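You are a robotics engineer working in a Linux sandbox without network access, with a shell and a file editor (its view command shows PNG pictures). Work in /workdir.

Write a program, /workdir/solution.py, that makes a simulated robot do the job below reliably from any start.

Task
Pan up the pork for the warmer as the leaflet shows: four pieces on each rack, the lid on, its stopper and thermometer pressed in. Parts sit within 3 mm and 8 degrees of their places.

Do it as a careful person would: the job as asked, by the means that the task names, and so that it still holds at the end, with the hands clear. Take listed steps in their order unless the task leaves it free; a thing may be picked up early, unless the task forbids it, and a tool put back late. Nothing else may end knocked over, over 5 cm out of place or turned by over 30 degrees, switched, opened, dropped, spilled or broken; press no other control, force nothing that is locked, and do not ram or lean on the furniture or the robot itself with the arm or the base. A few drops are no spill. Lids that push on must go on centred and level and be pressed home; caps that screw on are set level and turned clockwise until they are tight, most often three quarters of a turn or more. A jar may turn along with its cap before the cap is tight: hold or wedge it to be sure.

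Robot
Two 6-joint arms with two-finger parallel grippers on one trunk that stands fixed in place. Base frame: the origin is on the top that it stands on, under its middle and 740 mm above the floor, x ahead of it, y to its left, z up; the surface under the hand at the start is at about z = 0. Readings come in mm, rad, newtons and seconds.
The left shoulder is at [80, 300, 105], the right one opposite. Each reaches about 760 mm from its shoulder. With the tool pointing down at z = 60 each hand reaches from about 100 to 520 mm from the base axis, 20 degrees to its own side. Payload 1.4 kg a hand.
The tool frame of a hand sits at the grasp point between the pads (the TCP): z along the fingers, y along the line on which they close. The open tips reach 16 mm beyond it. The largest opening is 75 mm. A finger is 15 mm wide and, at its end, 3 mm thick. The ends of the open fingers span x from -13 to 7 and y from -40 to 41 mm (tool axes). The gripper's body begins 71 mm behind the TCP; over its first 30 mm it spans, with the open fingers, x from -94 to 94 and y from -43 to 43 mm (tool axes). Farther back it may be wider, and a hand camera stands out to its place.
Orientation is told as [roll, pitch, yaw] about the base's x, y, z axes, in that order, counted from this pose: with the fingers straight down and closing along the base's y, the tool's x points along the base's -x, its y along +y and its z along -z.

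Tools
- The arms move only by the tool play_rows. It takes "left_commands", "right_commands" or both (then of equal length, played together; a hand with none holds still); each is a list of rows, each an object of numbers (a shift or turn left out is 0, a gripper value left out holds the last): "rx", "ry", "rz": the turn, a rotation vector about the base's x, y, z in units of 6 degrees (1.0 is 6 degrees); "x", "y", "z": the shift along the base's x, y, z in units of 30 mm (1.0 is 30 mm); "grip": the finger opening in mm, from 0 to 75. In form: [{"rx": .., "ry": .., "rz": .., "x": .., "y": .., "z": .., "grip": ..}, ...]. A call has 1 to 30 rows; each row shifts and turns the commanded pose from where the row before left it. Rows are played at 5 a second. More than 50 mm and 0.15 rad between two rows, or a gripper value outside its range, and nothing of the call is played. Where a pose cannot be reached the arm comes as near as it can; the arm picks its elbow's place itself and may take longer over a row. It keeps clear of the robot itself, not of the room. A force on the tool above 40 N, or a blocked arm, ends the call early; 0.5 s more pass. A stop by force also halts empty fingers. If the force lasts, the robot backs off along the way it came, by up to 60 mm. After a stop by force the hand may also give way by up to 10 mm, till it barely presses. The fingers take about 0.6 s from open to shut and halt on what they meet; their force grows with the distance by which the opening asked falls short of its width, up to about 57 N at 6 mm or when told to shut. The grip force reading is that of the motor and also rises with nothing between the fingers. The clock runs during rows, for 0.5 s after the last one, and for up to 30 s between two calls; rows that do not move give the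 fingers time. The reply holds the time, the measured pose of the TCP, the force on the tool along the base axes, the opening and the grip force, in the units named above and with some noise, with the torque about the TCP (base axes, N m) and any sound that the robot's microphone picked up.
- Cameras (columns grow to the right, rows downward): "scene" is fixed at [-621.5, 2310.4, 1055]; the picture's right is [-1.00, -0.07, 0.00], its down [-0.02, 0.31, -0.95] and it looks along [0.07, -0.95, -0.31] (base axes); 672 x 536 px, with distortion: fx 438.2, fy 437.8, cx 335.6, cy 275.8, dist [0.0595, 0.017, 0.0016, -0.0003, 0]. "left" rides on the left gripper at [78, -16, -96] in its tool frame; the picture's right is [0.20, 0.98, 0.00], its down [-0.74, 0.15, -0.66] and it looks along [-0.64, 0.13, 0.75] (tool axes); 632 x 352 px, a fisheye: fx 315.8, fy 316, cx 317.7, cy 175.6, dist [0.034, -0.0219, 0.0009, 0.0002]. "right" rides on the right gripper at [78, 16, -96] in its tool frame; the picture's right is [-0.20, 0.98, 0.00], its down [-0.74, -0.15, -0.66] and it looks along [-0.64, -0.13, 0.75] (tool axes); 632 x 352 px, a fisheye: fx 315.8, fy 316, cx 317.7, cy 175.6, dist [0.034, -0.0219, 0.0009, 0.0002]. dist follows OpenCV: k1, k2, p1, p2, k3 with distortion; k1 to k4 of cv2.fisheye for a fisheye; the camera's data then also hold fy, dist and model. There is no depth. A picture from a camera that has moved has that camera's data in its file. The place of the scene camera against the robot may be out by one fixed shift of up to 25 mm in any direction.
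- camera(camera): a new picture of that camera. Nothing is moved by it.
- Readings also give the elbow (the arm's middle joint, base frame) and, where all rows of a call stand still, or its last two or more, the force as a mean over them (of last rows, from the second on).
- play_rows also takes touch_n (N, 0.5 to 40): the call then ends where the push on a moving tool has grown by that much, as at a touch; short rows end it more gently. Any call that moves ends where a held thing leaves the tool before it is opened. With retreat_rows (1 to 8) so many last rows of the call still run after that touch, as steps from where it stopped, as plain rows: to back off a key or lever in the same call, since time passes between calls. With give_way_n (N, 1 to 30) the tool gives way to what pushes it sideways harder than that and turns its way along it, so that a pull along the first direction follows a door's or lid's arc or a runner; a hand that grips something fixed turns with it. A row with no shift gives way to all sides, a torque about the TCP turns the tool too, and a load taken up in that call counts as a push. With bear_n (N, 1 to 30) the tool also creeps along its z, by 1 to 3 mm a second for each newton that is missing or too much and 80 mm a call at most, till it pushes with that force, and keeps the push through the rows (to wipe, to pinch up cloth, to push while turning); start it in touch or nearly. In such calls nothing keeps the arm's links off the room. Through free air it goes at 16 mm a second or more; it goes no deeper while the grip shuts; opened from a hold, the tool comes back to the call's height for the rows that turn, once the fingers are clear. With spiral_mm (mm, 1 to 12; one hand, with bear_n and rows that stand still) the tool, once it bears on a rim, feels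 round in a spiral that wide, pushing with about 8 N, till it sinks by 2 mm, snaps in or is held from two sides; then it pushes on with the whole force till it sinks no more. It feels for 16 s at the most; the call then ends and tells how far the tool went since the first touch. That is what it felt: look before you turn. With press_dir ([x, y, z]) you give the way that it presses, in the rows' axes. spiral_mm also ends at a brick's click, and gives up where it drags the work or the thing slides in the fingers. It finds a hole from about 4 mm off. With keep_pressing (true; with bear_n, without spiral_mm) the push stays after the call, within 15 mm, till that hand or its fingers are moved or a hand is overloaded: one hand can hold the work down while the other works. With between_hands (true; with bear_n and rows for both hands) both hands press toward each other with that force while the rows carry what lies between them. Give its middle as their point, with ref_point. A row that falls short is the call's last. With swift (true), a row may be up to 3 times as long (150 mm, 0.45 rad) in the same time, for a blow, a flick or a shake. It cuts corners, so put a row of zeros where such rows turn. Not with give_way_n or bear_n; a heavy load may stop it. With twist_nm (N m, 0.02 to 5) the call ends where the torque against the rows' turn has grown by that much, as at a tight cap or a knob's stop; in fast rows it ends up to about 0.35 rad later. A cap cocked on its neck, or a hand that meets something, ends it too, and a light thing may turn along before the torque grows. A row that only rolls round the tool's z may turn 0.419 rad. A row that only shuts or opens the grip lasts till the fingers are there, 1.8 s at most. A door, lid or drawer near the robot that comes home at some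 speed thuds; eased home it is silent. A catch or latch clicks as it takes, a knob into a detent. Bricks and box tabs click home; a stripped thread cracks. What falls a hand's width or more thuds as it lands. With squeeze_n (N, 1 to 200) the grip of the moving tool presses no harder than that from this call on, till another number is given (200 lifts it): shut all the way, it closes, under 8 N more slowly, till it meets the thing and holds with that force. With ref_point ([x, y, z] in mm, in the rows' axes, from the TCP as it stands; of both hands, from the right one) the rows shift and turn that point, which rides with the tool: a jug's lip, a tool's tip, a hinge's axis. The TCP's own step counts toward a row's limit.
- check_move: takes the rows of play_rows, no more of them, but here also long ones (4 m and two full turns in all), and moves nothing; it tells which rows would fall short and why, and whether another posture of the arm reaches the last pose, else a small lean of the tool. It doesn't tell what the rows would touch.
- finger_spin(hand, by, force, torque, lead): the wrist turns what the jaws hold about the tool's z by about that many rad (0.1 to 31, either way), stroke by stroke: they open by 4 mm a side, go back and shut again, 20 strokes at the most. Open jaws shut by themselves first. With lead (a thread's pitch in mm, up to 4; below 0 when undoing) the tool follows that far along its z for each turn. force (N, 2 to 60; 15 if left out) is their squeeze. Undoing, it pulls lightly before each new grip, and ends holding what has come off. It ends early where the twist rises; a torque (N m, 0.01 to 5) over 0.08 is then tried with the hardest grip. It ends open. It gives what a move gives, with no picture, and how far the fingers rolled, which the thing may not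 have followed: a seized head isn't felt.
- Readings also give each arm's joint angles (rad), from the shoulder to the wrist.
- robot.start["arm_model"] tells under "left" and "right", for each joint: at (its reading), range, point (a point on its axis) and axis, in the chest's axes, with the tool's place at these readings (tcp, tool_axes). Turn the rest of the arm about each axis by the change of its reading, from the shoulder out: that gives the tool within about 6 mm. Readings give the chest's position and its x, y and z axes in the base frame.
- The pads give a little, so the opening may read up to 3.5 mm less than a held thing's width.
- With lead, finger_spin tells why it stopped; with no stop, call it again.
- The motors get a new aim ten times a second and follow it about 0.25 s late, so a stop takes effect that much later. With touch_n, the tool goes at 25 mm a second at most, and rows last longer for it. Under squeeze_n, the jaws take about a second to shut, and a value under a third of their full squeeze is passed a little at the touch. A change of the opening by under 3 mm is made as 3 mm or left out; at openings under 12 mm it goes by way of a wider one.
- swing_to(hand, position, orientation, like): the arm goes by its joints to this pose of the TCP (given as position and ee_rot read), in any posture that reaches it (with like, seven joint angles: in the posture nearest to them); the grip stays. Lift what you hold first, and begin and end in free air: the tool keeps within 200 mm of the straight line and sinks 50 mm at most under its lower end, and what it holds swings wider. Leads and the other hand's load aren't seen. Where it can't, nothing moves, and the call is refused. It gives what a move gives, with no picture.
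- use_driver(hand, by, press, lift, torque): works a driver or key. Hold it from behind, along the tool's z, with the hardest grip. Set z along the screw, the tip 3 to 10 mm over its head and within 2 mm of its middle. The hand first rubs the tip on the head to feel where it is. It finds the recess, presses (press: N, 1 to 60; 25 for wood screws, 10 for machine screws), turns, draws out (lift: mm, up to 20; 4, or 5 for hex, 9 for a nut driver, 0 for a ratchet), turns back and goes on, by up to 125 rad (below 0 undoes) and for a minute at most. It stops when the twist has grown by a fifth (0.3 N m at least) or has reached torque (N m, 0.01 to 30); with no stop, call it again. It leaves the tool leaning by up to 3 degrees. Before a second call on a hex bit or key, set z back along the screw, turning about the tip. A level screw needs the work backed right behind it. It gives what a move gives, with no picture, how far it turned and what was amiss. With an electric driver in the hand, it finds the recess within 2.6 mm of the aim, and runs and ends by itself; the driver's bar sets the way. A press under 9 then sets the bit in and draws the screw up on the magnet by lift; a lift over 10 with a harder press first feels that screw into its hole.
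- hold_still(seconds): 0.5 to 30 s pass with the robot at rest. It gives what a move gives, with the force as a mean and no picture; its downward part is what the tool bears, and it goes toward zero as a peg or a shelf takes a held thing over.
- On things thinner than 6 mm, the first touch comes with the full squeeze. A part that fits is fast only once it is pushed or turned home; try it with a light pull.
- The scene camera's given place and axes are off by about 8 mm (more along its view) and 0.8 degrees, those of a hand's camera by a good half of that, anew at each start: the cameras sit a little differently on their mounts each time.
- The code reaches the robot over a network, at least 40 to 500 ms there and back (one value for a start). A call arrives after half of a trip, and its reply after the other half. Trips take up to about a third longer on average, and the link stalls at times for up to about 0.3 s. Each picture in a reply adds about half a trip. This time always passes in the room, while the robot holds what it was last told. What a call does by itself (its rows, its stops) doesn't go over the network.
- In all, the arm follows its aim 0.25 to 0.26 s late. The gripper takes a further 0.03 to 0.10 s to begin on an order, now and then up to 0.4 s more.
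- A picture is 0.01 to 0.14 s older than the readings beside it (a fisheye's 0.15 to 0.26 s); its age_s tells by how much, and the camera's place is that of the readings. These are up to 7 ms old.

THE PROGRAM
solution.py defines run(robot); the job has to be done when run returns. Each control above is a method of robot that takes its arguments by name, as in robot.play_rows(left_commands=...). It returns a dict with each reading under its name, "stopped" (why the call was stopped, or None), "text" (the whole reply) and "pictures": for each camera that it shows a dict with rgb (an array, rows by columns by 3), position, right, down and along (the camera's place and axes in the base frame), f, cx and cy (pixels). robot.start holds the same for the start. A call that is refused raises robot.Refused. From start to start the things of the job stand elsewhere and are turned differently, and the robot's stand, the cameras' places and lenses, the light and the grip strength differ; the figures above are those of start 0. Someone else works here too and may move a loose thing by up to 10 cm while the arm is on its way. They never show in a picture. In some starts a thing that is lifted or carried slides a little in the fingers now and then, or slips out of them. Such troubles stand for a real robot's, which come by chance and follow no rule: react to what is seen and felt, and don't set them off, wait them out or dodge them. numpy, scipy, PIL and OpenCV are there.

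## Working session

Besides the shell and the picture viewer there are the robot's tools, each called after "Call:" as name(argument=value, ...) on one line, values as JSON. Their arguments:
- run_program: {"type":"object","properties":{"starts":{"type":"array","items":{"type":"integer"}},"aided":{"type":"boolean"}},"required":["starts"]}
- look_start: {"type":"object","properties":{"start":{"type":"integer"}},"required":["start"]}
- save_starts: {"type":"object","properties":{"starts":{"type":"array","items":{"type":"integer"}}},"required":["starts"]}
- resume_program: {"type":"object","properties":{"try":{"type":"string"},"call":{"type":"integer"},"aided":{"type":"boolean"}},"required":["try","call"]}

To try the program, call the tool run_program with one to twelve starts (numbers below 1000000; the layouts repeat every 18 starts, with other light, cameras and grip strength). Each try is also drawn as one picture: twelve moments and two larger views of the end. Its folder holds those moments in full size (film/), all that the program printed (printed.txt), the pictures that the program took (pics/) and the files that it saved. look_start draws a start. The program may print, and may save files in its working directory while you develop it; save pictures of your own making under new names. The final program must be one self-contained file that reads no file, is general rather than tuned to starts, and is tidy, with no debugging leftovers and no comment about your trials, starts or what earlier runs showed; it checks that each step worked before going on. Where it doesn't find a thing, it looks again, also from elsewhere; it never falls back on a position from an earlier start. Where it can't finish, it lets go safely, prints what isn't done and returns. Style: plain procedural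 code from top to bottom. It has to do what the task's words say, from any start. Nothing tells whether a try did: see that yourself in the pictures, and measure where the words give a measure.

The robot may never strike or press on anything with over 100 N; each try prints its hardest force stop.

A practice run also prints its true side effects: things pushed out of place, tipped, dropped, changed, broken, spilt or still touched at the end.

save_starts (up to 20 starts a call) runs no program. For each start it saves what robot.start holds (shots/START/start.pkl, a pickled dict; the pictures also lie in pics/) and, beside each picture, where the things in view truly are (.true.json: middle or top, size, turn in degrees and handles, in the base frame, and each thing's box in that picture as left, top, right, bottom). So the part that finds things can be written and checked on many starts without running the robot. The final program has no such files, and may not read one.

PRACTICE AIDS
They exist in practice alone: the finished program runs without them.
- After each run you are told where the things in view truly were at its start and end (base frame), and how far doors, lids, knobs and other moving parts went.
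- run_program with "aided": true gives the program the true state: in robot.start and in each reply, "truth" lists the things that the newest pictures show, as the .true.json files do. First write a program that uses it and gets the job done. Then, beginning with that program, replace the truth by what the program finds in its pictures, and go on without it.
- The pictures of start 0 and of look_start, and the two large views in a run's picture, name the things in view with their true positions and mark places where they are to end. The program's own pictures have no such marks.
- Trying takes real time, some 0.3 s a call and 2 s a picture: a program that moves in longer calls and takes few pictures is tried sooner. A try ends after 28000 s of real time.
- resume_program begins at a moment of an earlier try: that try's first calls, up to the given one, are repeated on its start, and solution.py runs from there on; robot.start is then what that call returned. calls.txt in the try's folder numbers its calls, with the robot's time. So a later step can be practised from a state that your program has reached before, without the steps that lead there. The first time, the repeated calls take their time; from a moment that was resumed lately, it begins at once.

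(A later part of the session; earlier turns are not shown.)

```bash
cd /workdir; cat src/l_job.py src/k_handle.py
```

```text
# ------------------------------------------------------------------ the job

LID_SEAT = 55.0
SLOTS = (-104.7, -40.0, 40.0, 104.7)
MOST_SECONDS, MOST_ACTIONS = 2700, 200


def steps_of_the_leaflet(world):
    """The places to fill, step by step."""
    pan, low_rack, tall_rack, lid = (next(thing for thing in world.things if thing.kind is kind)
                                     for kind in (PAN, LOW_RACK, TALL_RACK, LID))

    def place(kind, parent, offset, rise):
        return Record(kind=kind, parent=parent, offset=offset, rise=rise)

    def slots(rack, deck, rise):
        return [place(PORK, rack, shift(x, 0, deck + 1.2) @ turn(2, np.pi / 2), rise) for x in SLOTS]

    return [[place(LOW_RACK, pan, shift(z=PAN_FLOOR), 78)], slots(low_rack, LOW_DECK, 65),
            [place(TALL_RACK, pan, shift(z=PAN_FLOOR), 78)], slots(tall_rack, TALL_DECK, 52),
            [place(LID, pan, shift(z=LID_SEAT), 50)],
            [place(STOPPER, lid, shift(-GROMMET_X, 0, GROMMET_Z - 7.9), 30)],
            [place(THERMOMETER, lid, shift(GROMMET_X, 0, GROMMET_Z - 21.5), 40)]]


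def is_off(world, thing):
    """Whether a placed thing should be taken again: not if it has snapped in, and less readily if it carries others."""
    if thing.kind.press:
        return thing.checked and not thing.snapped and (thing.corrections < 2 or misfit(thing)[1] > 2)
    allowed = np.array([thing.kind.accuracy, max(1.4 * thing.kind.accuracy, 3), 5 * DEG])
    allowed *= 1.2 ** (thing.corrections + 2 * bool(riders(world, thing))) if thing.corrections < 4 else 3
    return thing.checked and (np.any(misfit(thing) > allowed) or suspected_roll(thing) != 0)


def advance(world, things, places):
    """Take one step toward getting one of these things to one of these places; false if there is none."""
    plan = next((plan for plan in ways_forward(world, things, places) if np.isfinite(plan.cost)), NO_PLAN)
    unchecked = [thing for thing in things if not thing.checked]
    if plan is NO_PLAN and unchecked:
        inspect(world, unchecked[0])
        return True
    if plan is NO_PLAN:
        plan = cheapest(plan for thing in things for plan in clearing(world, thing))
    if plan is NO_PLAN:
        return False
    if plan.thing.checked:
        attempt(world, plan)
    else:
        inspect(world, plan.thing)
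    return True


def work_on(world, places):
    """Do the next thing toward having a thing at each place, inspected and not off; false if nothing can be done."""
    kind, parent = places[0].kind, places[0].parent
    placed = [thing for thing in world.things if thing.place in places]
    empty = [place for place in places if place not in [thing.place for thing in placed]]
    off, things = [thing for thing in placed if is_off(world, thing)], loose(world, kind)
    if parent.pose is None or (empty and not things):
        find_missing(world, tour(world, 0.1))
    elif pan_in_doubt(world):
        inspect(world, world.pan)
    elif off:
        return advance(world, off[:1], [off[0].place])
    elif empty:
        if kind is LID and things[0].checked:
            choose_lid_heading(world, empty[0])
        return advance(world, things, empty)
    else:
        inspect(world, next(thing for thing in placed if not thing.checked))
    return True


def open_steps(world):
    """The steps that are not done; what is covered, and a rack that carries pork, is left as it is."""
    done = [thing.place for thing in riders(world, world.pan) if thing.covered
            or (thing.kind is not LID and riders(world, thing)) or (thing.checked and not is_off(world, thing))]
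    return [places for places in world.steps if any(place not in done for place in places)]


def assemble(world):
    """Work on the first step that is not done, till all are or several searches for a plan have found none."""
    vain_searches = 0
    for _ in range(MOST_ACTIONS):
        if not open_steps(world) or world.clock > MOST_SECONDS or vain_searches == 6:
            return
        try:
            vain_searches = 0 if work_on(world, open_steps(world)[0]) else vain_searches + 1
        except Setback as setback:
            print("setback:", setback)


def describe(place):
    return f"{place.kind.name} on the {place.parent.kind.name}"


def run(robot):
    world = new_world(robot)
    survey(world)
    world.steps = steps_of_the_leaflet(world)
    assemble(world)
    for thing in riders(world, world.pan):
        sideways, _, angle = misfit(thing)
        print(f"{describe(thing.place)}: off by {sideways:.1f} mm and {angle / DEG:.0f} degrees")
    for places in open_steps(world):
        print("not done:", describe(places[0]))
    for arm in world.arms.values():
        with suppress(Setback):
            make_room(world, arm)


# ------------------------------------------------------------------ taking and setting down

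SET_DOWN = np.array([2.5, 2.5, 2.0, 1.5 * DEG, 1.5 * DEG, 3 * DEG])
HOPS = [(0, 0)] + [(radius * np.cos(angle), radius * np.sin(angle)) for radius, count in ((1.8, 5), (3.3, 8))
                   for angle in np.arange(count) * 6 * np.pi / count]


def goal_of(thing, place):
    """Of the poses that are right at a place, the one that heads most nearly as the thing does."""
    goals = pose_of(place) @ thing.kind.turns
    return goals[np.argmax(goals[:, :3, 0] @ thing.pose[:3, 0])]


def misfit(thing):
    """How far a thing is from its place: sideways, in height and in angle."""
    step = difference(thing.pose, goal_of(thing, thing.place))
    return np.array([length(step[:2]), abs(step[2]), length(step[3:5] if thing.kind.period == 0 else step[3:])])


def grasp(world, plan):
    """Close the fingers on a thing and take up its weight; false if it did not lie as the plan had it.

    A thing that shows from above but has twice not shown from the grasp is taken as it was measured from above.
    """
    arm, thing, planned = plan.arm, plan.thing, plan.thing.pose
    kind, suspicion, arm.family = thing.kind, suspected_roll(thing), plan.family
    make_room(world, arm)
    travel(world, arm, joints_for(arm, planned @ plan.grasp @ BACKED_OFF), plan.family.opening)
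    loosen(world, thing, WANDER * 2)
    has_to_show = thing.misses < 2
    look(world, arm, thing if has_to_show else None)
    thing.misses = thing.misses + 1 if has_to_show and not thing.seen else 0
    if thing.misses:
        raise Setback(f"the {kind.name} is not seen before the hand")
    change = difference(thing.pose @ plan.grasp, planned @ plan.grasp)
    if not thing.checked or length(change[:3]) > 9 or length(change[3:]) > 10 * DEG:
        return False
    slide(world, arm, thing.pose @ plan.grasp @ shift(0, 0, -30))
    slide(world, arm, thing.pose @ plan.grasp, 8, touch_n=20)
    if is_exact(kind):
        look(world, arm)
    if not thing.checked or not settle(world, arm, thing.pose @ plan.grasp, 1.2):
        raise Setback(f"the fingers did not get round the {kind.name}")
    grip(world, arm, 0, kind.squeeze)
    if not has_grip(arm):
        raise Setback(f"the fingers closed to {arm.opening:.0f} mm on the {kind.name}")
    if kind is PORK:
        note_pinch(arm, thing)
    if suspected_roll(thing) != suspicion:
        grip(world, arm, plan.family.opening)
        back_off(world, arm)
        loosen(world, thing, SET_DOWN)
        thing.checked = False
        return False
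    miss = difference(inverse(tool_pose(arm)) @ thing.pose @ plan.grasp, np.eye(4))
    in_the_fingers = nudge(np.eye(4), miss * [1, 0, 1, 0, 1, 0])
    thing.grip = thing.first_grip = in_the_fingers @ inverse(plan.grasp) @ rolled(plan.roll)
    move(world, thing, tool_pose(arm) @ thing.grip)
    if kind is PORK and not note_mottle(world, arm, thing):
        raise Setback("the pork is not seen between the fingers")
    arm.held, thing.place, thing.handled = thing, None, True
    take_weight(world, arm)
    return True


def way_in(world, arm, place):
    """How the thing, as it is held, can come down onto a place."""
    as_held = Record(poses=inverse(arm.held.grip)[None], opening=arm.family.opening, width=arm.family.width, leeway=4)
    return access(world, arm, arm.held, pose_of(place), as_held, place)


def pan_in_doubt(world):
    """Whether the open pan has to be looked at again before anything more goes into it."""
    return not world.pan.checked and not any(thing.kind is LID for thing in riders(world, world.pan))


def bring(world, arm, place):
    """Carry the held thing to above a place."""
    thing, way = arm.held, way_in(world, arm, place)
    if not is_possible(way):
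        raise Setback(f"the {thing.kind.name} can't be set down as it is held")
    travel(world, arm, joints_for(arm, way.lifts[0] @ pose_of(place) @ way.turns[0] @ inverse(thing.grip)))
    look(world, arm)
    if place.parent and pan_in_doubt(world):
        raise Setback("the pan is not where it was")
    settle(world, arm, way.lifts[0] @ goal_of(thing, place) @ inverse(thing.grip), 2.5)


def tool_over(thing, place, x, y, height):
    """The pose of the tool that holds a thing so far from its place."""
    return shift(x, y, height) @ goal_of(thing, place) @ inverse(thing.grip)


def find_hole(world, arm, place):
    """Set the tip of the held thermometer down lightly at one point after another till it sinks into its hole."""
    thing = arm.held
    for x, y in HOPS:
        settle(world, arm, tool_over(thing, place, x, y, thing.kind.engages))
        step = slide(world, arm, tool_over(thing, place, x, y, 11), 5)
        height = thing.pose[2, 3] - pose_of(place)[2, 3]
        if height < 17:
            return slide(world, arm, shift(z=5 - height) @ tool_pose(arm), 5)
        play(world, arm, [-step / 3] * 3)
    raise Setback("the thermometer missed its hole")


def lower(world, arm, place):
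    """Lower the held thing onto a place, or press it in; at a free spot it may land wherever it touches."""
    thing, kind = arm.held, arm.held.kind
    slide(world, arm, tool_over(thing, place, 0, 0, kind.engages), 10, touch_n=20)
    look(world, arm)
    if not settle(world, arm, tool_over(thing, place, 0, 0, kind.engages)):
        if place.parent:
            raise Setback(f"the {kind.name} meets something above its place")
    elif kind.press and place.parent:
        place.parent.checked = False
        if kind is THERMOMETER:
            find_hole(world, arm, place)
        else:
            slide(world, arm, tool_over(thing, place, 0, 0, 1), 5)
        thing.snapped = press(world, arm, 1.5 * kind.press)
    else:
        slide(world, arm, tool_over(thing, place, 0, 0, 1), 5)
        settle(world, arm, tool_over(thing, place, 0, 0, 1))


def back_off(world, arm):
    """Draw the hand back from its work, as far as the arm can."""
    tool = tool_pose(arm)
    with suppress(Setback):
        slide(world, arm, tool @ shift(0, 0, -25), 10)
        slide(world, arm, tool @ BACKED_OFF)


def release(world, arm, place):
    """Let go of the held thing at a place, draw back and look at it."""
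    thing, arm.held = arm.held, None
    forget(world, thing, lying_like(goal_of(thing, place), thing.pose), SET_DOWN)
    if place.parent and thing.kind in (TALL_RACK, LID):
        for other in world.things:
            other.covered = other.place is not None and other not in riders(world, thing)
    thing.place, thing.lay = place if place.parent else None, thing.pose[:3, 3]
    grip(world, arm, arm.family.opening)
    back_off(world, arm)
    look(world, arm, thing)


def still_holds(world, arm):
    note(world, world.robot.hold_still(seconds=0.5))
    return arm.held and has_grip(arm)


def set_down(world, plan, close_by):
    """Put the held thing at its place or, if that fails, at some free spot."""
    arm, thing = plan.arm, plan.thing
    spots = (spot for spot in islice(free_spots(world, thing), 200) if is_possible(way_in(world, arm, spot)))
    for place in chain([plan.place] * 2, islice(spots, 5)):
        before = tool_pose(arm)
        try:
            if not close_by:
                bring(world, arm, place)
            lower(world, arm, place)
        except Setback as setback:
            print("setback:", setback)
            close_by = False
            if not still_holds(world, arm):
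                raise
            if length((tool_pose(arm) - before)[:3, 3]) > 3:
                arm.failures.append(tool_pose(arm))
                with suppress(Setback):
                    slide(world, arm, shift(z=30) @ tool_pose(arm))
        else:
            world.pan.checked &= place is plan.place
            return release(world, arm, place)
    raise Setback(f"no spot for the {thing.kind.name}")


def carry_out(world, plan):
    """Take a thing to a place; one that is nearly there is only lifted a little."""
    arm, thing = plan.arm, plan.thing
    close_by = thing.place is plan.place and np.all(misfit(thing) < (10, 8, 12 * DEG))
    if grasp(world, plan):
        thing.corrections += close_by
        if not close_by:
            slide(world, arm, plan.lift @ tool_pose(arm), 12)
        set_down(world, plan, close_by)
        if plan.roll:
            note_tipping(thing, plan.roll)
        if plan.roll or not thing.seen:
            inspect(world, thing)


def touch_down(world, arm):
    """Lower the hand until what it holds rests on something."""
    with suppress(Setback):
        while settle(world, arm, shift(z=-12) @ tool_pose(arm), 4):
            pass


def landed(world, thing):
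    """The level pose in which a thing comes to stand when it falls straight down."""
    level, heights = lying_like(shift(), thing.pose), np.arange(0, max(thing.pose[2, 3], 0) + 10, 2.0)
    points = carry(level, hull(thing.kind))[:, None] + np.outer(heights, UP)
    gaps = distance_to(supports(world, thing), points, 1).min(0)
    return shift(z=np.max(heights * (gaps < 0.5))) @ level


def recover(world, plan):
    """Let go after a setback, draw the hand back and find the thing again."""
    arm, thing = plan.arm, plan.thing
    arm.failures.append(tool_pose(arm))
    if arm.held:
        if still_holds(world, arm):
            touch_down(world, arm)
        elif thing.kind is PORK:
            tumble(thing, 0.4)
        arm.held = None
        forget(world, thing, landed(world, thing), NEAR)
    if thing.pose is not None:
        with suppress(Setback):
            grip(world, arm, plan.family.opening)
        if distance_to(obstacles(world), tool_pose(arm)[None, :3, 3], 30)[0] < 30:
            back_off(world, arm)
        loosen(world, thing, SET_DOWN)
        inspect(world, thing)


def attempt(world, plan):
    try:
        carry_out(world, plan)
    except Setback as setback:
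        print("setback:", setback)
        recover(world, plan)
```

```bash
cd /workdir; cat src/i_look.py; sed -n 100,170p src/c_fit.py
```

```text
# ------------------------------------------------------------------ looking

SURVEY = [((-1.4, -0.2, 1.4, 1.4, 1.2, 1.9), 75), ((-1.3, 0.5, 0.7, 1.4, 0.8, 1.9), 75),
          ((-0.5, -0.4, 1.8, 1.4, 0.7, 1.9), 75), ((-0.7, 0.0, 1.4, 1.3, 0.6, 1.9), 0),
          ((0.3, 0.4, 0.8, 1.4, 1.1, 1.9), 0), ((0.3, 0.1, 1.3, 1.2, 0.7, 1.9), 0),
          ((0.3, -0.3, 1.75, 1.4, 1.57, 0.0), 75), ((1.2, -0.6, 2.0, 1.4, 2.6, -1.9), 0),
          ((0.2, -0.2, 1.7, 1.4, 2.5, -1.9), 0), ((-0.6, -0.1, 1.5, 1.4, 2.2, -1.5), 75)]
WANDER = np.array([0.25, 0.25, 0.05, 0.02 * DEG, 0.02 * DEG, 0.1 * DEG])
ASKANCE = np.array(list(product((-0.5, 0.5), (-0.5, 0.5), [0.75])))
PLAY_IN_THE_FINGERS = np.array([1.2, 0.4, 1.2, 1 * DEG, 2.5 * DEG, 1.5 * DEG])
SLIDE_IN_THE_FINGERS = np.array([7.0, 0.4, 7.0, 2 * DEG, 10 * DEG, 3 * DEG])


def missing(world):
    return [thing for thing in world.things if thing.pose is None]


def note_table(world):
    """The table reaches at least as far to the sides as the things on it."""
    sides = np.vstack([carry(thing.pose, hull(thing.kind)) for thing in world.things if thing.pose is not None])[:, 1]
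    world.table = np.array([(0, sides.min()), (WALL_X - 20, sides.max())])


def tour(world, stray=0.0):
    """Pictures of the whole table from both hands."""
    views = []
    for arm in (world.arms["right"], world.arms["left"]):
        for posture, opening in SURVEY:
            with suppress(Setback):
                make_room(world, arm)
                travel(world, arm, posture + stray * world.random.uniform(-1, 1, 6), opening)
                views.append(take_view(world, arm))
                if opening:
                    find_camera_mount(arm, views[-1])
    return views


def find_missing(world, views):
    """Search pictures for the things that have no pose; the large ones first, for the others may stand on them."""
    for small in (False, True):
        things = [thing for thing in missing(world) if (thing.kind.name in SMALL) == small]
        if things:
            identify(world, views, things, sight_table(world, views, things))


def survey(world):
    """Find all things and the errors of the arms."""
    for kind in WANTED:
        add_thing(world, kind)
    world.pan = world.things[WANTED.index(PAN)]
    world.unexplored = [(shift(), np.array([slab(350, 900, 0, 0, 100, 480)]))]
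    views = tour(world)
    landmarks = [thing for thing in world.things if thing.kind in (PAN, GRATE, LOW_RACK, TALL_RACK)]
    candidates = sight_table(world, views, landmarks)
    calibrate(world, landmarks, candidates)
    identify(world, views, landmarks, candidates)
    find_missing(world, views)
    if missing(world):
        find_missing(world, tour(world, 0.1))
    world.unexplored = []
    note_table(world)


def follow(world, view, thing):
    """Search a picture for a thing that is no longer where it was; what it carries goes along."""
    memory, before = remember(world), thing.pose
    height = foot(thing.kind, before)[2]
    floors = {height} if thing.place else {0.0, height * (height > 10)}
    candidates = chain.from_iterable(sightings(world, view, [thing], before[:3, 3], 140, floor) for floor in floors)
    for sighting in sorted(candidates, key=lambda sighting: -sighting.quality):
        if adopt(world, thing, sighting):
            if thing.kind.period == np.pi:
                thing.pose = headed_like(thing.pose, before)
            for rider in riders(world, thing):
                forget(world, rider, thing.pose @ inverse(before) @ rider.pose, NEAR / 2)
            return True
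        recall(world, memory)
    return False


def skin_in_sight(world, view, thing):
    """The points of a piece's skin that a picture shows squarely, and which of them look like meat."""
    samples = carry_edges(thing.pose, thing.kind.skin)
    samples = samples[np.sum(unit(view.camera[:3, 3] - samples[:, :3]) * samples[:, 9:12], 1) > 0.4]
    points = samples[in_sight(view, samples, blinds(world, thing)[0]), :3]
    if len(points) < 0.25 * len(samples):
        return points[:0], np.zeros(0, bool)
    return points, sample(view.images[MEAT], project(carry(inverse(view.camera), points))) > 0.5


def mottle_at(view, points):
    """The pattern of meat at points in the tool frame, scaled so that equal patterns have the product 1."""
    values = sample(view.images[MOTTLE], project(carry(inverse(view.arm.camera), points)))
    return unit(values - values.mean(-1, keepdims=True))


def note_mottle(world, arm, thing):
    """Note how the piece that has just been taken looks; false if there is no meat between the fingers."""
    view = take_view(world, arm)
    points, is_meat = skin_in_sight(world, view, thing)
    thing.marks = carry(inverse(tool_pose(arm)), points[is_meat])
    thing.mottle = mottle_at(view, thing.marks) if is_meat.any() else None
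    return is_meat.sum() >= 0.5 * len(points)


def track_grip(view, thing):
    """See by its mottle how a held piece has slid and turned between the fingers."""
    if thing.mottle is None:
        return False
    best = np.zeros(3)
    for size, counts in ((1, (9, 9, 21)), (0.3, (7, 7, 11)), (0.08, (5, 5, 7))):
        tries = best + size * np.array(list(product(*(np.linspace(-1, 1, count) for count in counts))))
        moves = turn(1, tries[:, 2] * 40 * DEG)
        moves[:, [0, 2], 3] = 12 * tries[:, :2]
        matches = mottle_at(view, carry(moves, thing.marks)) @ thing.mottle
        index = np.argmax(matches - 0.12 * length(tries) ** 2)
        best = tries[index]
    if matches[index] > 0.45:
        thing.grip = moves[index] @ thing.first_grip
        thing.pose = tool_pose(view.arm) @ thing.grip
    return matches[index] > 0.45


def refit_grip(world, view, thing):
    """See how the held thing sits in the fingers; it has slid if another seat is clearly shown."""
    tool = view.camera @ inverse(view.arm.camera)
    expected, kind = tool @ thing.first_grip, HELD_THERMOMETER if thing.kind is THERMOMETER else thing.kind
    lever = np.kron(np.eye(2), tool[:3, :3])
    lever[:3, 3:] = np.cross(tool[:3, :3].T, expected[:3, 3] - carry(tool, 8 * UP[None])).T
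    noise = fit_noise(kind, expected[:3, 3] - view.camera[:3, 3])
    spread, wide = (lever @ np.diag(sizes ** 2) @ lever.T for sizes in (PLAY_IN_THE_FINGERS, SLIDE_IN_THE_FINGERS))
    found = fit(view, kind, expected, spread + noise, blinds(world, thing))
    slid = found.score < kind.needed or found.surprise > 16
    if slid:
        needed, spread = max(thing.kind.needed, found.score + 0.15 if found.surprise < 16 else 0), wide
        fits = [fit(view, kind, expected, spread + noise, blinds(world, thing), start) for start in (None, found.pose)]
        found = max(fits, key=lambda other: other.score)
        if found.score < needed or found.surprise > 16:
            return False
    thing.pose = nudge(expected, spread @ np.linalg.solve(spread + noise, found.step))
    thing.grip = inverse(tool) @ thing.pose
    if slid:
        thing.first_grip = thing.grip
    return True


def verify(world, view, thing):
    """Whether a picture shows a thing where it is expected, and whether it shows clearly that it has gone."""
    if thing.kind is PORK:
        _, is_meat = skin_in_sight(world, view, thing)
        return is_meat.sum() > 0.6 * len(is_meat), is_meat.sum() < 0.4 * len(is_meat)
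    found = (observe if is_exact(thing.kind) else examine)(world, view, thing)
    return found.good, found.share > 0.6 and found.score < 0.4 * thing.kind.needed


def look(world, arm, wanted=None):
    """Take a picture and bring all that it shows up to date.

    What has clearly gone, or is wanted and not seen, is searched for, unless a load is in the way of the camera.
    """
    view, lost = take_view(world, arm), []
    for thing in sorted(world.things, key=lambda thing: (thing.kind.roughness, thing.kind is PAN)):
        thing.seen = False
        if thing is arm.held:
            thing.seen = track_grip(view, thing) if thing.kind is PORK else refit_grip(world, view, thing)
        elif thing.pose is not None and not thing.covered and length(thing.pose[:3, 3] - view.camera[:3, 3]) < 480:
            loosen(world, thing, WANDER)
            thing.seen, gone = verify(world, view, thing)
            if (gone and not thing.place) or (thing is wanted and not thing.seen and thing.kind is not PORK):
                lost.append(thing)
    for thing in lost:
        thing.seen = not arm.held and follow(world, view, thing)
        thing.checked = False
    return view


def viewpoint(world, points, distance, directions, stray, used):
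    """An empty hand and a posture from which it sees some points, from near one of the directions but a new one."""
    centre, offers = points.mean(0), []
    screens = solids(thing for thing in world.things if thing.kind.opaque)
    for arm in [arm for arm in world.arms.values() if not arm.held]:
        wished = unit(world.random.choice(directions, 8000))
        away = unit(world.random.normal(wished, (stray, stray, 0)))
        cameras = np.tile(np.eye(4), (len(away), 1, 1))
        cameras[:, :3, :3] = Rotation.random(len(away), world.random).as_matrix()
        cameras[:, :3, 3] = centre + away * distance * world.random.uniform(0.9, 1.25, (len(away), 1))
        joints = joints_for(arm, cameras @ inverse(arm.camera))
        good = np.flatnonzero((joint_room(joints) > 0.08) & (np.sum(cameras[:, :3, 2] * away, 1) < -0.6))
        hidden = 1 - in_picture(Record(camera=cameras[good], free=free_pixels(arm)), points).mean(1)
        sight_lines = centre + away[good, None] * np.linspace(60, distance, 12)[:, None]
        costs = 5000 * hidden + length((joints[good] - arm.joints) * LEVERS) + 500 * length(away - wished)[good] ** 2
        costs += sum(800 * np.exp(-(length(away[good] - side) / 0.4) ** 2) for side in used)
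        costs += 2000 * (distance_to(screens, sight_lines, 5).min(1) < 5)
        costs += 500 * like_failures(arm, cameras[good] @ inverse(arm.camera)) + 600 * (joints[good, 2] < BENT_ELBOW)
        free = clearance(arm, joints[good], obstacles(world), arm.opening) > MARGIN_ON_THE_WAY
        offers += [(cost, arm, joints[index], away[index]) for cost, index in zip(costs[free], good[free])]
    if not offers and stray < 0.5:
        return viewpoint(world, points, distance, directions, stray + 0.2, used)
    if not offers:
        raise Setback("no place to look from")
    _, arm, posture, side = min(offers, key=lambda offer: offer[0])
    used.append(side)
    return arm, posture


def surroundings(thing, margin):
    """A grid of points at half a thing's height that reaches beyond it by a margin."""
    half = (np.abs(thing.kind.slabs[:, :2]) + thing.kind.slabs[:, 3:5] + thing.kind.slabs[:, 6:7]).max(0) + margin
    grid = np.array(list(product(np.linspace(-1, 1, 9) * half[0], np.linspace(-1, 1, 5) * half[1], [0])))
    return carry(thing.pose, grid + middle(thing.kind, shift()))


def look_at(world, thing, points, distance, directions=(UP,), stray=0.02, used=None):
    """Go and look at a thing from where these points are in view."""
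    arm, posture = viewpoint(world, points, distance, directions, stray, [] if used is None else used)
    make_room(world, arm)
    travel(world, arm, posture)
    return look(world, arm, thing)


def above(thing):
    """The directions from which a thing is measured: pork from over its ends, where their height does not matter,
    and anything else from over its top, even if it has fallen over."""
    leans = np.outer((-0.2, 0.2), thing.pose[:3, 0]) if thing.kind is PORK else 0.7 * thing.pose[None, :3, 2]
    return unit(UP + leans * [1, 1, 0])


def centre_pork(world, view, thing):
    """Measure a piece from over both ends; the picture at hand serves for one if it was taken from there."""
    centre, views = middle(PORK, thing.pose), []
    towards = unit(view.camera[:3, 3] - centre)
    loosen(world, thing, (3, 3, 0, 0, 0, 0))
    for direction in sorted(above(thing), key=lambda direction: -direction @ towards):
        if length(direction - towards) > 0.08 or length(view.camera[:3, 3] - centre) > 260:
            view = look_at(world, thing, surroundings(thing, 10), 190, [direction])
        if thing.seen and measure_pork(world, view, thing):
            views.append(view)
    if not thing.place:
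        thing.pose = at_rest(world, thing, thing.pose)
    if len(views) == 2:
        note_shape(world, views, thing)


def inspect(world, thing):
    """Measure a thing from above; if it isn't there, look from several sides and at last on the whole table."""
    near, before, used = 190 if thing.kind.name in SMALL else 280, thing.pose, []
    for margin, distance, stray in ((10, near, 0.02), (30, 240, 0.4), (80, 320, 0.4), (80, 320, 0.4), (80, 320, 0.4)):
        view = look_at(world, thing, surroundings(thing, margin), distance, above(thing), stray, used)
        if thing.kind is PORK:
            found = examine(world, view, thing)
            thing.seen = (found.good and found.surprise < 10) or follow(world, view, thing) or thing.seen
        if thing.seen:
            break
    if not thing.seen and not riders(world, thing):
        thing.pose = thing.place = None
        return find_missing(world, tour(world, 0.1))
    if thing.kind is PORK:
        centre_pork(world, view, thing)
    if len(thing.kind.rests) > 1 and not thing.snapped:
        second = look_at(world, thing, surroundings(thing, 10), near, ASKANCE + above(thing) * [1, 1, 0], 0.1)
        choose_rest(world, [view, second], thing)
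    if thing.kind.twins and not riders(world, thing):
        aim(world, view)
        thing.pose = thing.pose @ best_twin(view, thing.kind, thing.pose, blinds(world, thing))[0]
    if thing.kind is LID and thing.place:
        points = np.vstack([surroundings(thing, 10), surroundings(thing.place.parent, 20)])
        look_at(world, thing, points, 360, ASKANCE @ thing.pose[:3, :3].T, 0.1)
    thing.checked = len(used) == 1 or length((thing.pose - before)[:3, 3]) < 5


    before, here, after = strength[:, :-2], strength[:, 1:-1], strength[:, 2:]
    is_peak = (here >= before) & (here > after) & (here > 0.025)
    offsets = (np.arange(here.shape[1]) - (here.shape[1] - 1) / 2) / 2
    offsets = offsets + 0.25 * (before - after) / np.minimum(before - 2 * here + after, -1e-6)
    return np.where(is_peak, offsets, 0), np.where(is_peak, np.tanh(here / 0.12), 0)


def best_guess(strength, jacobian, spread):
    """The change of pose, drawn from its spread, that puts the most samples on edges."""
    random = np.random.default_rng(0)
    root, rows = np.linalg.cholesky(spread), np.arange(len(strength))
    response = np.float32(np.pad(np.tanh(np.maximum(strength, 0) / 0.15), ((0, 0), (1, 1))))
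    middle = response.shape[1] // 2
    chosen = np.zeros((1, 6))
    for size, count in ((1.1, 1500), (0.45, 60), (0.2, 50), (0.08, 40)):
        smooth = cv2.GaussianBlur(response, (0, 1), max(size * middle / 16, 1), sigmaY=0.01)
        draws = np.vstack([chosen, (chosen + size * random.normal(size=(count, len(chosen), 6))).reshape(-1, 6)])
        columns = np.clip(np.rint(2 * draws @ (jacobian @ root).T).astype(int) + middle, 0, 2 * middle)
        scores = smooth[rows, columns].mean(1) - 0.002 * length(draws) ** 2
        chosen = draws[np.argsort(-scores)[:10]]
    return root @ chosen[0]


def fit(view, kind, expected, spread, hidden_by=(), start=None):
    """Fit a model near its expected pose, or near start; gives the pose, its spread and how well it matched.

    score is the part of the visible edges that was found beyond chance, share the part that was visible.
    """
    pose, firmness = expected if start is None else start, np.linalg.inv(spread)
    for stage, width in enumerate((0, 1.5, 1.0, 0.7)):
        edges = edges_of(kind, pose, view.camera)
        if stage < 2 or kind.bodies:
            seen = in_sight(view, edges, *hidden_by)
        if seen.sum() < 12:
            return Record(pose=expected, score=0.0, share=0.0, surprise=0.0)
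        share, edges = seen.sum() / max(facing(view, edges).sum(), seen.sum()), edges[seen]
        if stage == 0:
            jacobian = profiles(view, edges, pose[:3, 3], 0)[1]
            near = spread if start is None else np.linalg.inv(firmness + np.diag(NEAR ** -2.0))
            reach = np.ceil(min(3 * np.percentile(np.sqrt(np.sum(jacobian @ near * jacobian, 1)), 80), 30))
            if reach > 3:
                pose = nudge(pose, best_guess(*profiles(view, edges, pose[:3, 3], reach), near))
            continue
        slack = np.hypot(1, kind.roughness * FOCAL[0] / np.median(length(edges[:, :3] - view.camera[:3, 3])))
        width *= slack
        reach = np.ceil(5 * width)
        strength, jacobian = profiles(view, edges, pose[:3, 3], reach)
        offsets, weights = peaks(strength)
        so_far, step = difference(pose, expected), np.zeros(6)
        for _ in range(4):
            belief = weights * np.exp(-0.5 * ((offsets - (jacobian @ step)[:, None]) / width) ** 2)
            total = belief.sum(1)
            trust = total / (total + 0.15) / slack ** 2
            target = np.sum(belief * offsets, 1) / (total + 1e-9)
            information = firmness + jacobian.T @ (jacobian * trust[:, None])
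            step = np.linalg.solve(information, jacobian.T @ (trust * target) - firmness @ so_far)
        pose = nudge(pose, step)
    chance = min(weights.sum(1).mean() * 1.25 * width / (reach - 0.5), 0.8)
    step = difference(pose, expected)
    return Record(pose=pose, spread=np.linalg.inv(information), step=step, surprise=step @ firmness @ step,
                  score=(belief.max(1).mean() - chance) / (1 - chance), share=share, edges=edges, found=belief.max(1))


def best_twin(view, kind, pose, hidden_by):
    """Of a pose and those in which the thing looks much the same, the move to the best match, and its fit."""
    moves = [np.eye(4), *kind.twins]
    fits = [fit(view, kind, pose @ move, np.diag(NEAR / 5) ** 2, hidden_by) for move in moves]
    best = np.argmax([found.score * found.share ** 0.1 + 0.04 * (found is fits[0]) for found in fits])
    return moves[best], fits[best]
```

```bash
cd /workdir; ls runs | tail -30; grep -n "thermometer" runs/025_start97/dev.txt | cut -c1-220 | head -40; cat dev/shim.py | head -120
```

```text
021_start62
021_start63
021_start64
021_start65
022_start55
023_start55
024_start66
024_start67
024_start68
024_start69
024_start70
024_start71
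024_start72
024_start73
024_start78
024_start79
024_start81
024_start82
025_start74
025_start75
025_start76
025_start77
025_start80
025_start83
025_start88
025_start89
025_start90
025_start91
025_start97
025_start99
18:[42 70s]     thermometer [ 330. -286.   57.] 1 err [-0.4 -0.5 18.7] yaw -0.0 tilt 176/0
532:[726 1181s]   look gra:0.2/0.91/1 the:1.0/0.68/19 | thermometer True err [-0.9 -2.9 23.2] yaw -0.0 tilt 176/0
533:[728 1183s]   look gra:0.3/0.84/3 the:1.0/0.69/17 | thermometer True err [-1.4 -2.4 23.7] yaw -0.0 tilt 177/0
534:[728 1183s]   REST thermometer err [-1.2 -2.6 23.8] yaw -0.0 tilt 177/0
535:[728 1183s] INSPECT thermometer 16 no truth => err [-1.2 -2.6 23.8] yaw -0.0 tilt 177/0
536:[728 1183s] PLAN right thermometer 16 [ 330. -287.   62.] -> [118. -45.   2.] RELAY cost 15.0 lean 74 tilt 74 true 0 cpu 245
537:[730 1204s]   FOLLOW thermometer 16 True [  3.4  -2.5 -61.7] err [ 1.5 -4.6  0. ] yaw -0.0 tilt 1/0
538:[730 1204s]   look gra:0.2/0.64/2 the!:1.0/0.30/6 the:1.0/0.44/0 | thermometer True err [ 1.5 -4.6  0. ] yaw -0.0 tilt 1/0
539:[732 1208s]   look gra:0.4/0.77/5 the:1.0/0.54/6 hol:0.7/0.59/14 | thermometer True err [-0.6 -4.3  0.8] yaw -0.0 tilt 1/0
540:[734 1211s]   look gra:0.6/0.85/6 the:1.0/0.48/4 hol:0.9/0.50/22 | thermometer True err [-1.4 -4.   1.1] yaw -0.0 tilt 1/0
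541:[734 1211s]   REST thermometer err [-1.5 -3.7  1.3] yaw -0.0 tilt 1/0
542:[734 1211s] INSPECT thermometer 16 err [ 1.5 -4.6  0. ] yaw -0.0 tilt 1/0 => err [-1.5 -3.7  1.3] yaw -0.0 tilt 1/0
543:[734 1211s] PLAN left thermometer 16 [ 330. -289.    1.] -> [330. 329. 113.]  cost 2.9 lean 48 tilt 1 true 0 cpu 253
544:[737 1227s]   look gra:0.3/0.56/4 the:1.0/0.52/4 hol!:0.2/0.27/5 | thermometer True err [-0.8 -2.8  0.8] yaw -0.0 tilt 1/0
555:[755 1254s] HOLE thermometer calls 5 h 7.9
559:[764 1264s]   look lid:0.4/0.43/4 sto:0.8/0.79/1 the:0.9/0.61/0 | thermometer True err [ 1.1 -2.7  0.3] yaw -0.0 tilt 0/0
560:[764 1264s] PLACED thermometer [2.6 0.3 0.5] TRUE off [-0.5  0.2] z [112.0, 151.0] yaw -63 tilt 0
564:[770 1277s]   look lid:0.2/0.78/6 the:1.0/0.84/2 | thermometer True err [ 0.4 -1.7  0.6] yaw -0.0 tilt 1/0
565:[770 1277s] INSPECT thermometer 16 err [-0.4 -2.1  0.7] yaw -0.0 tilt 1/0 => err [ 0.4 -1.7  0.6] yaw -0.0 tilt 1/0 [1.2 0.1 1.3] TRUE off [-0.5  0.3] z [112.0, 151.0] yaw -63 tilt 0
578:[770 1277s] PRINT thermometer on the lid: off by 1.2 mm and 1 degrees


# ---- development shim
import pickle as _pk, time as _tm, io as _io, os as _os, traceback as _tb
_RESUME = None
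_MODE = None
_CAP = 1500
_KINDS = {k.name: k for k in WANTED}
_NAME = {'pan': 'small roaster pan', 'low rack': 'low pan rack', 'tall rack': 'tall pan rack', 'lid': 'domed pan lid', 'grate': 'cooling grate', 'pork': 'pork piece', 'stopper': 'vent stopper', 'thermometer': 'pan thermometer', 'leaflet': 'leaflet'}
class _P(_pk.Pickler):
    def persistent_id(s, o):
        if o is Record: return 'Record'
        if isinstance(o, _Proxy): return 'robot'
        if isinstance(o, Record) and hasattr(o, 'slabs'): return o.name
def _dumps(w):
    b = _io.BytesIO(); _P(b).dump(w); return b.getvalue()
def _loads(b, robot=None):
    u = _pk.Unpickler(_io.BytesIO(b)); u.persistent_load = lambda k: Record if k == 'Record' else robot if k == 'robot' else _KINDS[k]; return u.load()
_D = Record(world=None, robot=None, out=None, clock=0)
def _say(*a):
    if _D.out: print(f'[{_D.robot.n} {_D.clock:.0f}s]', *a, file=_D.out, flush=True)
class _Proxy:
    def __init__(s, robot):
        s._r = robot; s.start = robot.start; s.Refused = robot.Refused; s.n = 0; s.truth = []; s.all = []
        s.f = open('log.pkl', 'wb'); s._put('start', {}, robot.start)
    def _put(s, name, args, r):
        d = {k: v for k, v in r.items() if k != 'pictures'}
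        d['pictures'] = {h: {k: v for k, v in p.items() if k != 'rgb'} for h, p in r.get('pictures', {}).items()}
        if name == 'camera' and _D.world is not None and hasattr(_D.world, 'table'): d['world'] = _dumps(_D.world)
        if name == 'camera': s.truth = r.get('truth', []); s.all = s.truth + s.all
        _D.clock = r.get('clock', _D.clock); s.last = d
        _pk.dump((s.n, name, args, d), s.f); s.f.flush()
    def __getattr__(s, name):
        def call(**k):
            s.n += 1
            if _D.clock > _CAP: _say('CAP'); _print('dev cap'); raise SystemExit
            try: r = getattr(s._r, name)(**k)
            except s.Refused as e:
                _say('REFUSED', name, e); raise
            s._put(name, k, r)
            if r.get('stopped') or 'out of reach' in r.get('text', '') or 'heard' in r.get('text', ''): _say('  TEXT', r.get('stopped'), '|', [l for l in r['text'].split('\n') if not l.startswith(('left_', 'right_', 'chest', 'clock', 'left joints', 'right joints', 'stopped'))], [r[h + '_wrist_force'] for h in SIDE if h + '_commands' in k])
            return r
        return call
def _true(w, t, pool=None):
    c = middle(t.kind, w.gauge @ t.pose)
    us = [u for u in (pool or _D.robot.truth) if u['name'] == _NAME.get(t.kind.name)]
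    return min(us, key=lambda u: length(c - u['centre'])) if us else None
def _err(w, t, pool=None):
    u = _true(w, t, pool)
    if u is None: return 'no truth'
    p = w.gauge @ t.pose; e = middle(t.kind, p) - u['centre']; dy = ((heading(p) / DEG - u['yaw'] + 90) % 180 - 90) * (t.kind.period > 0)
    return f"err {(turn(2, -heading(p))[:3, :3] @ e).round(1)} yaw {dy:.1f} tilt {np.arccos(min(p[2, 2], 1)) / DEG:.0f}/{u['tilt']}"
def _true_misfit(w, t):
    u, v = _true(w, t), _true(w, t.place.parent, _D.robot.all)
    if u is None or v is None: return ''
    y = heading(w.gauge @ t.place.parent.pose); y += ((v['yaw'] * DEG - y + np.pi / 2) % np.pi - np.pi / 2) * (abs((v['yaw'] * DEG - y + np.pi / 2) % np.pi - np.pi / 2) > .7 * DEG)
    rel = turn(2, -y)[:3, :3] @ (np.array(u['centre']) - v['centre'])
    return f"TRUE off {(rel[:2] - t.place.offset[:2, 3]).round(1)} z {u['foot_top_z']} yaw {(u['yaw'] - (y + heading(t.place.offset)) / DEG + 90) % 180 - 90:.0f} tilt {u['tilt']}"
def _wrap(name):
    def deco(f):
        g = globals()[name]; globals()[name] = lambda *a, **k: f(g, *a, **k)
    return deco
@_wrap('new_world')
def _(g, robot):
    _D.world = g(robot); _D.world.gauge = np.eye(4)
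    if _RESUME:
        f = open(_RESUME[0] + '/log.pkl', 'rb')
        while True:
            n, name, a, d = _pk.load(f)
            if n > _RESUME[1]: break
            if 'world' in d: b = d['world']
            if n == _RESUME[1]: break
        _D.world = _loads(b, robot)
        _D.world.clock = 0
        for t in _D.world.things: vars(t).setdefault('handled', False); vars(t).setdefault('misses', 0); vars(t).setdefault('shape_odds', 1.0)
        _D.world.pan = _D.world.things[0]
        if 'left_position' in robot.start: note(_D.world, robot.start)
    return _D.world
@_wrap('steps_of_the_leaflet')
def _(g, w):
    if hasattr(w, 'steps'): return w.steps
    return g(w)[4:] if _MODE in ('lid', 'drop') else g(w)
@_wrap('survey')
def _(g, w):
    if _RESUME: return
    g(w); A, B = [], []
    for t in w.things:
        if t.pose is not None and t.kind in (PAN, GRATE, LOW_RACK, TALL_RACK, LID) and _true(w, t, _D.robot.all): A.append(t.pose[:2, 3]); B.append(_true(w, t, _D.robot.all)['centre'][:2])
    if len(A) > 2:
        A = np.array(A); B = np.array(B); a = A - A.mean(0); b = B - B.mean(0)
        w.gauge = shift(*B.mean(0)) @ turn(2, np.arctan2((a[:, 0] * b[:, 1] - a[:, 1] * b[:, 0]).sum(), (a * b).sum())) @ shift(*-A.mean(0))
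    _say('SURVEY cpu %.0f' % _tm.process_time(), [t.kind.name for t in missing(w)])
    for t in w.things:
        if t.pose is not None: _say('   ', t.kind.name, t.pose[:3, 3].round(), round(heading(t.pose) / DEG), _err(w, t, _D.robot.all))
@_wrap('attempt')
def _(g, w, p):
    T = p.thing.pose @ p.grasp; u = _true(w, p.thing, _D.robot.all)
    _say('PLAN', p.arm.hand, p.thing.kind.name, w.things.index(p.thing), p.thing.pose[:3, 3].round(), '->', pose_of(p.place)[:3, 3].round(), ('TIP%+d' % (p.roll / DEG) if p.roll else '' if p.place.parent else 'RELAY'), 'cost %.1f lean %.0f tilt %.0f' % (p.cost, np.arccos(-T[2, 2]) / DEG, np.arcsin(T[2, 1]) / DEG), 'true', u and u['tilt'], 'cpu %.0f' % _tm.process_time())
    return g(w, p)
@_wrap('clearing')
def _(g, w, t):
    r = g(w, t); _say('CLEARING', t.kind.name, len(r)); return r
@_wrap('note_pinch')
def _(g, arm, t):
    b = roll_odds(t); g(arm, t); _say('  PINCH', arm.opening, (100 * b).round().astype(int), (100 * roll_odds(t)).round().astype(int))
_fits = []
@_wrap('examine')
def _(g, w, v, t, *a):
    f = g(w, v, t, *a); _fits.append((t, f)); return f
@_wrap('refit_grip')
def _(g, w, v, t):
    before = t.grip; r = g(w, v, t); d = difference(t.grip, before); _say('  held', r, d[:3].round(1), (d[3:] / DEG).round(1), _err(w, t)); return r
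@_wrap('track_grip')
def _(g, v, t):
    r = g(v, t); d = difference(t.grip @ inverse(t.first_grip), np.eye(4)); _say('  track', r, d[[0, 2]].round(1), round(d[4] / DEG), _err(_D.world, t)); return r
@_wrap('note_mottle')
def _(g, w, arm, t):
    r = g(w, arm, t); _say('  mottle', r, len(t.marks), _err(w, t)); return r
@_wrap('press')
def _(g, w, arm, *a):
```

```bash
cd /workdir; cat dev/snap.py; cat dev/ed.py; ls dev; sed -n 120,200p dev/shim.py; grep -n "def take_view" -A22 src/*.py
```

```text
from lib import *
import io
_KINDS={k.name:k for k in WANTED}
NAME={'pan':'small roaster pan','low rack':'low pan rack','tall rack':'tall pan rack','lid':'domed pan lid','grate':'cooling grate','pork':'pork piece','stopper':'vent stopper','thermometer':'pan thermometer','leaflet':'leaflet'}
def loads(b,robot=None):
    u=pickle.Unpickler(io.BytesIO(b));u.persistent_load=lambda k:Record if k=='Record' else robot if k=='robot' else _KINDS[k];return u.load()
_R={}
def snaps(run):
    if run not in _R:
        L=[e for e in entries('/workdir/runs/'+run) if e[1]=='camera' and e[2]['camera']!='scene'];files=pics('/workdir/runs/'+run)
        files=files[len(files)-len(L):]
        _R[run]={n:(a['camera'],d,f) for (n,_,a,d),f in zip(L,files) if 'world' in d}
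    return _R[run]
def snap(run,n):
    """world as it was before the picture of call n, its arm, the picture and the truth"""
    h,d,f=snaps(run)[n];rgb=cv2.imread(f)[...,::-1].copy()
    w=loads(d['world'],Record(camera=lambda camera:{'pictures':{camera:{'rgb':rgb}}}));return w,w.arms[h],rgb,d.get('truth',[])
def one(w,kind): return [t for t in w.things if t.kind is kind][0]
def true_of(w,t,T):
    us=[u for u in T if u['name']==NAME.get(t.kind.name)];c=middle(t.kind,w.gauge@t.pose)
    return min(us,key=lambda u:length(c-u['centre'])) if us else None
def label(im,s): cv2.putText(im,str(s),(5,im.shape[0]-8),0,.7,(0,255,255),2);return im
if __name__=='__main__':
    import sys
    kinds=[_KINDS[k.replace('_',' ')] for k in sys.argv[1].split(',')];ims=[]
    for a in sys.argv[2:]:
        if 'start' in a: run=a;continue
        w,arm,rgb,T=snap(run,int(a));v=look(w,arm);aim(w,v);sets=[]
        for t in w.things:
            if t.kind in kinds and t.pose is not None:
                f=fit(v,t.kind,t.pose,np.diag([.3,.3,.3,.002,.002,.002])**2,blinds(w,t))
                if hasattr(f,'edges'): sets.append((f.edges,f.found))
        ims.append(label(show(rgb,sets,v.camera,1.5),a))
    grid(ims,2)
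def sub(f,*pairs):
    f=f if '/' in f else '/workdir/src/'+f
    s=open(f).read()
    for a,b in pairs:
        assert s.count(a)==1,(f,a,s.count(a))
        s=s.replace(a,b)
    open(f,'w').write(s)
def between(f,a,b,new):
    f=f if '/' in f else '/workdir/src/'+f
    s=open(f).read();i=s.index(a);j=s.index(b,i) if b else len(s)
    open(f,'w').write(s[:i]+new+s[j:])
a1.py
a2.py
a3.py
a4.py
a5.py
a6.py
a7.py
a8.py
a9.py
acc.py
b1.py
b2.py
b3.py
b4.py
ba.pkl
ba.py
blk.py
blk2.py
blk3.py
blk4.py
c1.py
cal_start11.pkl
cal_start4.pkl
cam.py
cv1.py
d1.py
d10.py
d11.py
d12.py
d13.py
d2.py
d3.py
d4.py
d5.py
d6.py
d7.py
d8.py
d9.py
data.py
e1.py
e2.py
e3.py
e4.py
e5.py
e6.py
e7.py
e8.py
ed.py
f.sh
f1.py
f2.py
f3.py
f4.py
fol.py
fr1.py
fr2.py
fr3.py
fr4.py
g1.py
g2.py
g3.py
g4.py
g5.py
geo.py
h.py
h2.py
h9.py
items.py
k1.py
k10.py
k2.py
k3.py
k4.py
k5.py
k6.py
k7.py
k8.py
k9.py
kin.py
lay.pkl
lay.py
layouts.py
lcal.pkl
lcal.py
lcal2.pkl
lcal2.py
leaf.py
lfit.py
lfit2.py
lib.py
lid3.py
logs.py
m.py
m1.py
m2.py
m3.py
m4.py
m5.py
m6.py
m7.py
m8.py
m9.py
mk.sh
mont.py
mount.py
moves.py
mt2.py
n1.py
n2.py
n3.py
n4.py
n5.py
o1.py
og.py
p1.py
p2.py
p3.py
p4.py
p5.py
pinch.npy
pinch.py
pv.py
q1.py
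q2.py
q3.py
q4.py
q5.py
q6.py
q7.py
q8.py
r.py
r1.py
r2.py
r3.py
r4.py
r5.py
r6.py
rp.py
s1.py
s2.py
s3.py
s4.py
s5.py
s6.py
s7.py
s8.py
sc1.py
sc2.py
sets.pkl
sets.py
shim.py
snap.py
sum.py
sv.py
sv2.py
sv3.py
sv4.py
t.py
t1.py
t10.py
t2.py
t3.py
t4.py
t5.py
t6.py
t7.py
t8.py
t9.py
th.pkl
th1.py
th2.py
tips.py
tr.py
tr1.py
u1.py
u2.py
u3.py
u4.py
u5.py
u6.py
u7.py
u8.py
u9.py
v.py
views.pkl
w1.py
w2.py
w3.py
w4.py
w5.py
w6.py
w7.py
w8.py
ws.py
xlib.py
z.py
def _(g, w, arm, *a):
    t = arm.held; p = t.pose; n = _D.robot.n; r = g(w, arm, *a); _say('PRESS', r, 'calls', _D.robot.n - n, 'from z %.1f' % p[2, 3], 'moved', (t.pose - p)[:3, 3].round(1)); return r
@_wrap('follow')
def _(g, w, v, t):
    b = t.pose; r = g(w, v, t); _say('  FOLLOW', t.kind.name, w.things.index(t), r, (t.pose - b)[:3, 3].round(1), _err(w, t)); return r
@_wrap('look')
def _(g, w, arm, wanted=None):
    _fits.clear(); v = g(w, arm, wanted)
    _say('  look', ' '.join(f"{t.kind.name[:3]}{'' if f.good else '!'}:{f.share:.1f}/{f.score:.2f}/{f.surprise:.0f}" for t, f in _fits if f.share > .15), '|', wanted and f'{wanted.kind.name} {wanted.seen} {_err(w, wanted)}')
    return v
@_wrap('settle')
def _(g, w, arm, tool, *a):
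    e0 = difference(tool_pose(arm), tool); n = _D.robot.n; r = g(w, arm, tool, *a); e = difference(tool_pose(arm), tool)
    _say('  settle', _D.robot.n - n, '' if r else 'BLOCKED', e0[:3].round(1), e[:3].round(1), '%.1f deg' % (length(e[3:]) / DEG), _D.robot.last.get(arm.hand + '_wrist_force')); return r
@_wrap('grip')
def _(g, w, arm, *a):
    g(w, arm, *a); _say('  grip', a, arm.opening, _D.robot.last[arm.hand + '_grip_force'])
@_wrap('release')
def _(g, w, arm, *a):
    t = arm.held; g(w, arm, *a)
    if t.place: _say('PLACED', t.kind.name, (misfit(t) / [1, 1, DEG]).round(1), _true_misfit(w, t))
@_wrap('inspect')
def _(g, w, t):
    b = _err(w, t, _D.robot.all[:0]); g(w, t)
    if t.pose is not None: _say('INSPECT', t.kind.name, w.things.index(t), b, '=>', _err(w, t), *(((misfit(t) / [1, 1, DEG]).round(1), _true_misfit(w, t)) if t.place else ()))
@_wrap('measure_pork')
def _(g, w, v, t):
    r = g(w, v, t); _say('  MEASURE', (inverse(t.pose) @ v.camera)[:3, 3].round(), (100 * roll_odds(t)).round().astype(int)); return r
@_wrap('note_shape')
def _(g, w, vs, t):
    g(w, vs, t); u = _true(w, t); _say('  SHAPE', w.things.index(t), (100 * roll_odds(t)).round().astype(int), 'true', u and u['tilt'])
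@_wrap('find_hole')
def _(g, w, arm, place):
    t = arm.held; n = _D.robot.n; g(w, arm, place); _say('HOLE', t.kind.name, 'calls', _D.robot.n - n, 'h %.1f' % (t.pose[2, 3] - pose_of(place)[2, 3]))
@_wrap('choose_rest')
def _(g, w, views, t):
    r = g(w, views, t); _say('  REST', t.kind.name, _err(w, t)); return r
@_wrap('choose_lid_heading')
def _(g, w, seat):
    g(w, seat); _say('HEADING', round(heading(seat.offset) / DEG), 'cpu %.0f' % _tm.process_time())
@_wrap('set_down')
def _(g, w, plan, close_by):
    t = plan.thing
    if _MODE == 'drop' and t.kind.press and not hasattr(t, '_dropped'):
        t._dropped = True; arm = plan.arm
        travel(w, arm, joints_for(arm, shift(*w.random.uniform(-50, 50, 2), 20) @ tool_pose(arm)))
        _say('DROP', t.kind.name); grip(w, arm, plan.family.width + 10); grip(w, arm, 0)
    return g(w, plan, close_by)
@_wrap('recover')
def _(g, *a):
    _say('RECOVER', _tb.format_exc().strip().split('\n')[-1]); return g(*a)
@_wrap('best_twin')
def _(g, v, k, p, h):
    r = g(v, k, p, h)
    if _D.world and hasattr(_D.world, 'table') and not np.allclose(r[0], np.eye(4)): _say('  TWIN', k.name, r[0][:2, 3], round(r[1].score, 2))
    return r
_print = print
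def print(*a, **k):
    if not k: _say('PRINT', *a)
    if k or a[0].startswith('not done'): _print(*a, **k)
_run = run
def run(robot):
    np.set_printoptions(precision=2, suppress=True, linewidth=200)
    t = _tm.time(); _D.robot = _Proxy(robot); _D.out = open('dev.txt', 'w')
    try: _run(_D.robot)
    except SystemExit: pass
    except BaseException: _say(_tb.format_exc()); raise
    _say('END real %.0f s, cpu %.0f s' % (_tm.time() - t, _tm.process_time()))
src/e_filter.py:267:def take_view(world, arm):
src/e_filter.py-268-    rgb = world.robot.camera(camera=arm.hand)["pictures"][arm.hand]["rgb"]
src/e_filter.py-269-    view = Record(arm=arm, joints=arm.joints + arm.slack, free=free_pixels(arm), images=channels(rgb))
src/e_filter.py-270-    aim(world, view)
src/e_filter.py-271-    return view
src/e_filter.py-272-
src/e_filter.py-273-
src/e_filter.py-274-def find_camera_mount(arm, view):
src/e_filter.py-275-    """Correct the camera's place on the hand from the edges of the open fingers."""
src/e_filter.py-276-    edges = []
src/e_filter.py-277-    for side in (1, -1):
src/e_filter.py-278-        corners = FINGER * [1, side, 1] + [0, side * arm.opening / 2, 0]
src/e_filter.py-279-        far_edge = [(-5.6, side * arm.opening / 2, 15.3), (-48, side * (arm.opening / 2 + 2.2), -34.6)]
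src/e_filter.py-280-        edges += [strip(corners[[0, 1, 5, 9]], 2, bright=-side, up=(1, 0, 0)),
src/e_filter.py-281-                  strip(far_edge, 3, bright=side, up=(1, 0, 0))]
src/e_filter.py-282-    on_hand = Record(camera=arm.camera, images=view.images, free=np.indices((HEIGHT, WIDTH))[0] < 295)
src/e_filter.py-283-    fingers, steps = model("fingers", [], edges), product((-6, 6), (-6, 6), (-20, -10, 0, 10, 20))
src/e_filter.py-284-    starts = [None] if arm.mounted else [shift(*arm.camera[:3, :3] @ step) for step in steps]
src/e_filter.py-285-    found = max((fit(on_hand, fingers, np.eye(4), arm.mount_spread, start=start) for start in starts),
src/e_filter.py-286-                key=lambda found: found.score)
src/e_filter.py-287-    if found.score > 0.55 and found.surprise < 28:
src/e_filter.py-288-        arm.camera, arm.mounted = inverse(found.pose) @ arm.camera, True
src/e_filter.py-289-        arm.mount_spread = found.spread + np.diag((MOUNT_SIZES / 30) ** 2)
```

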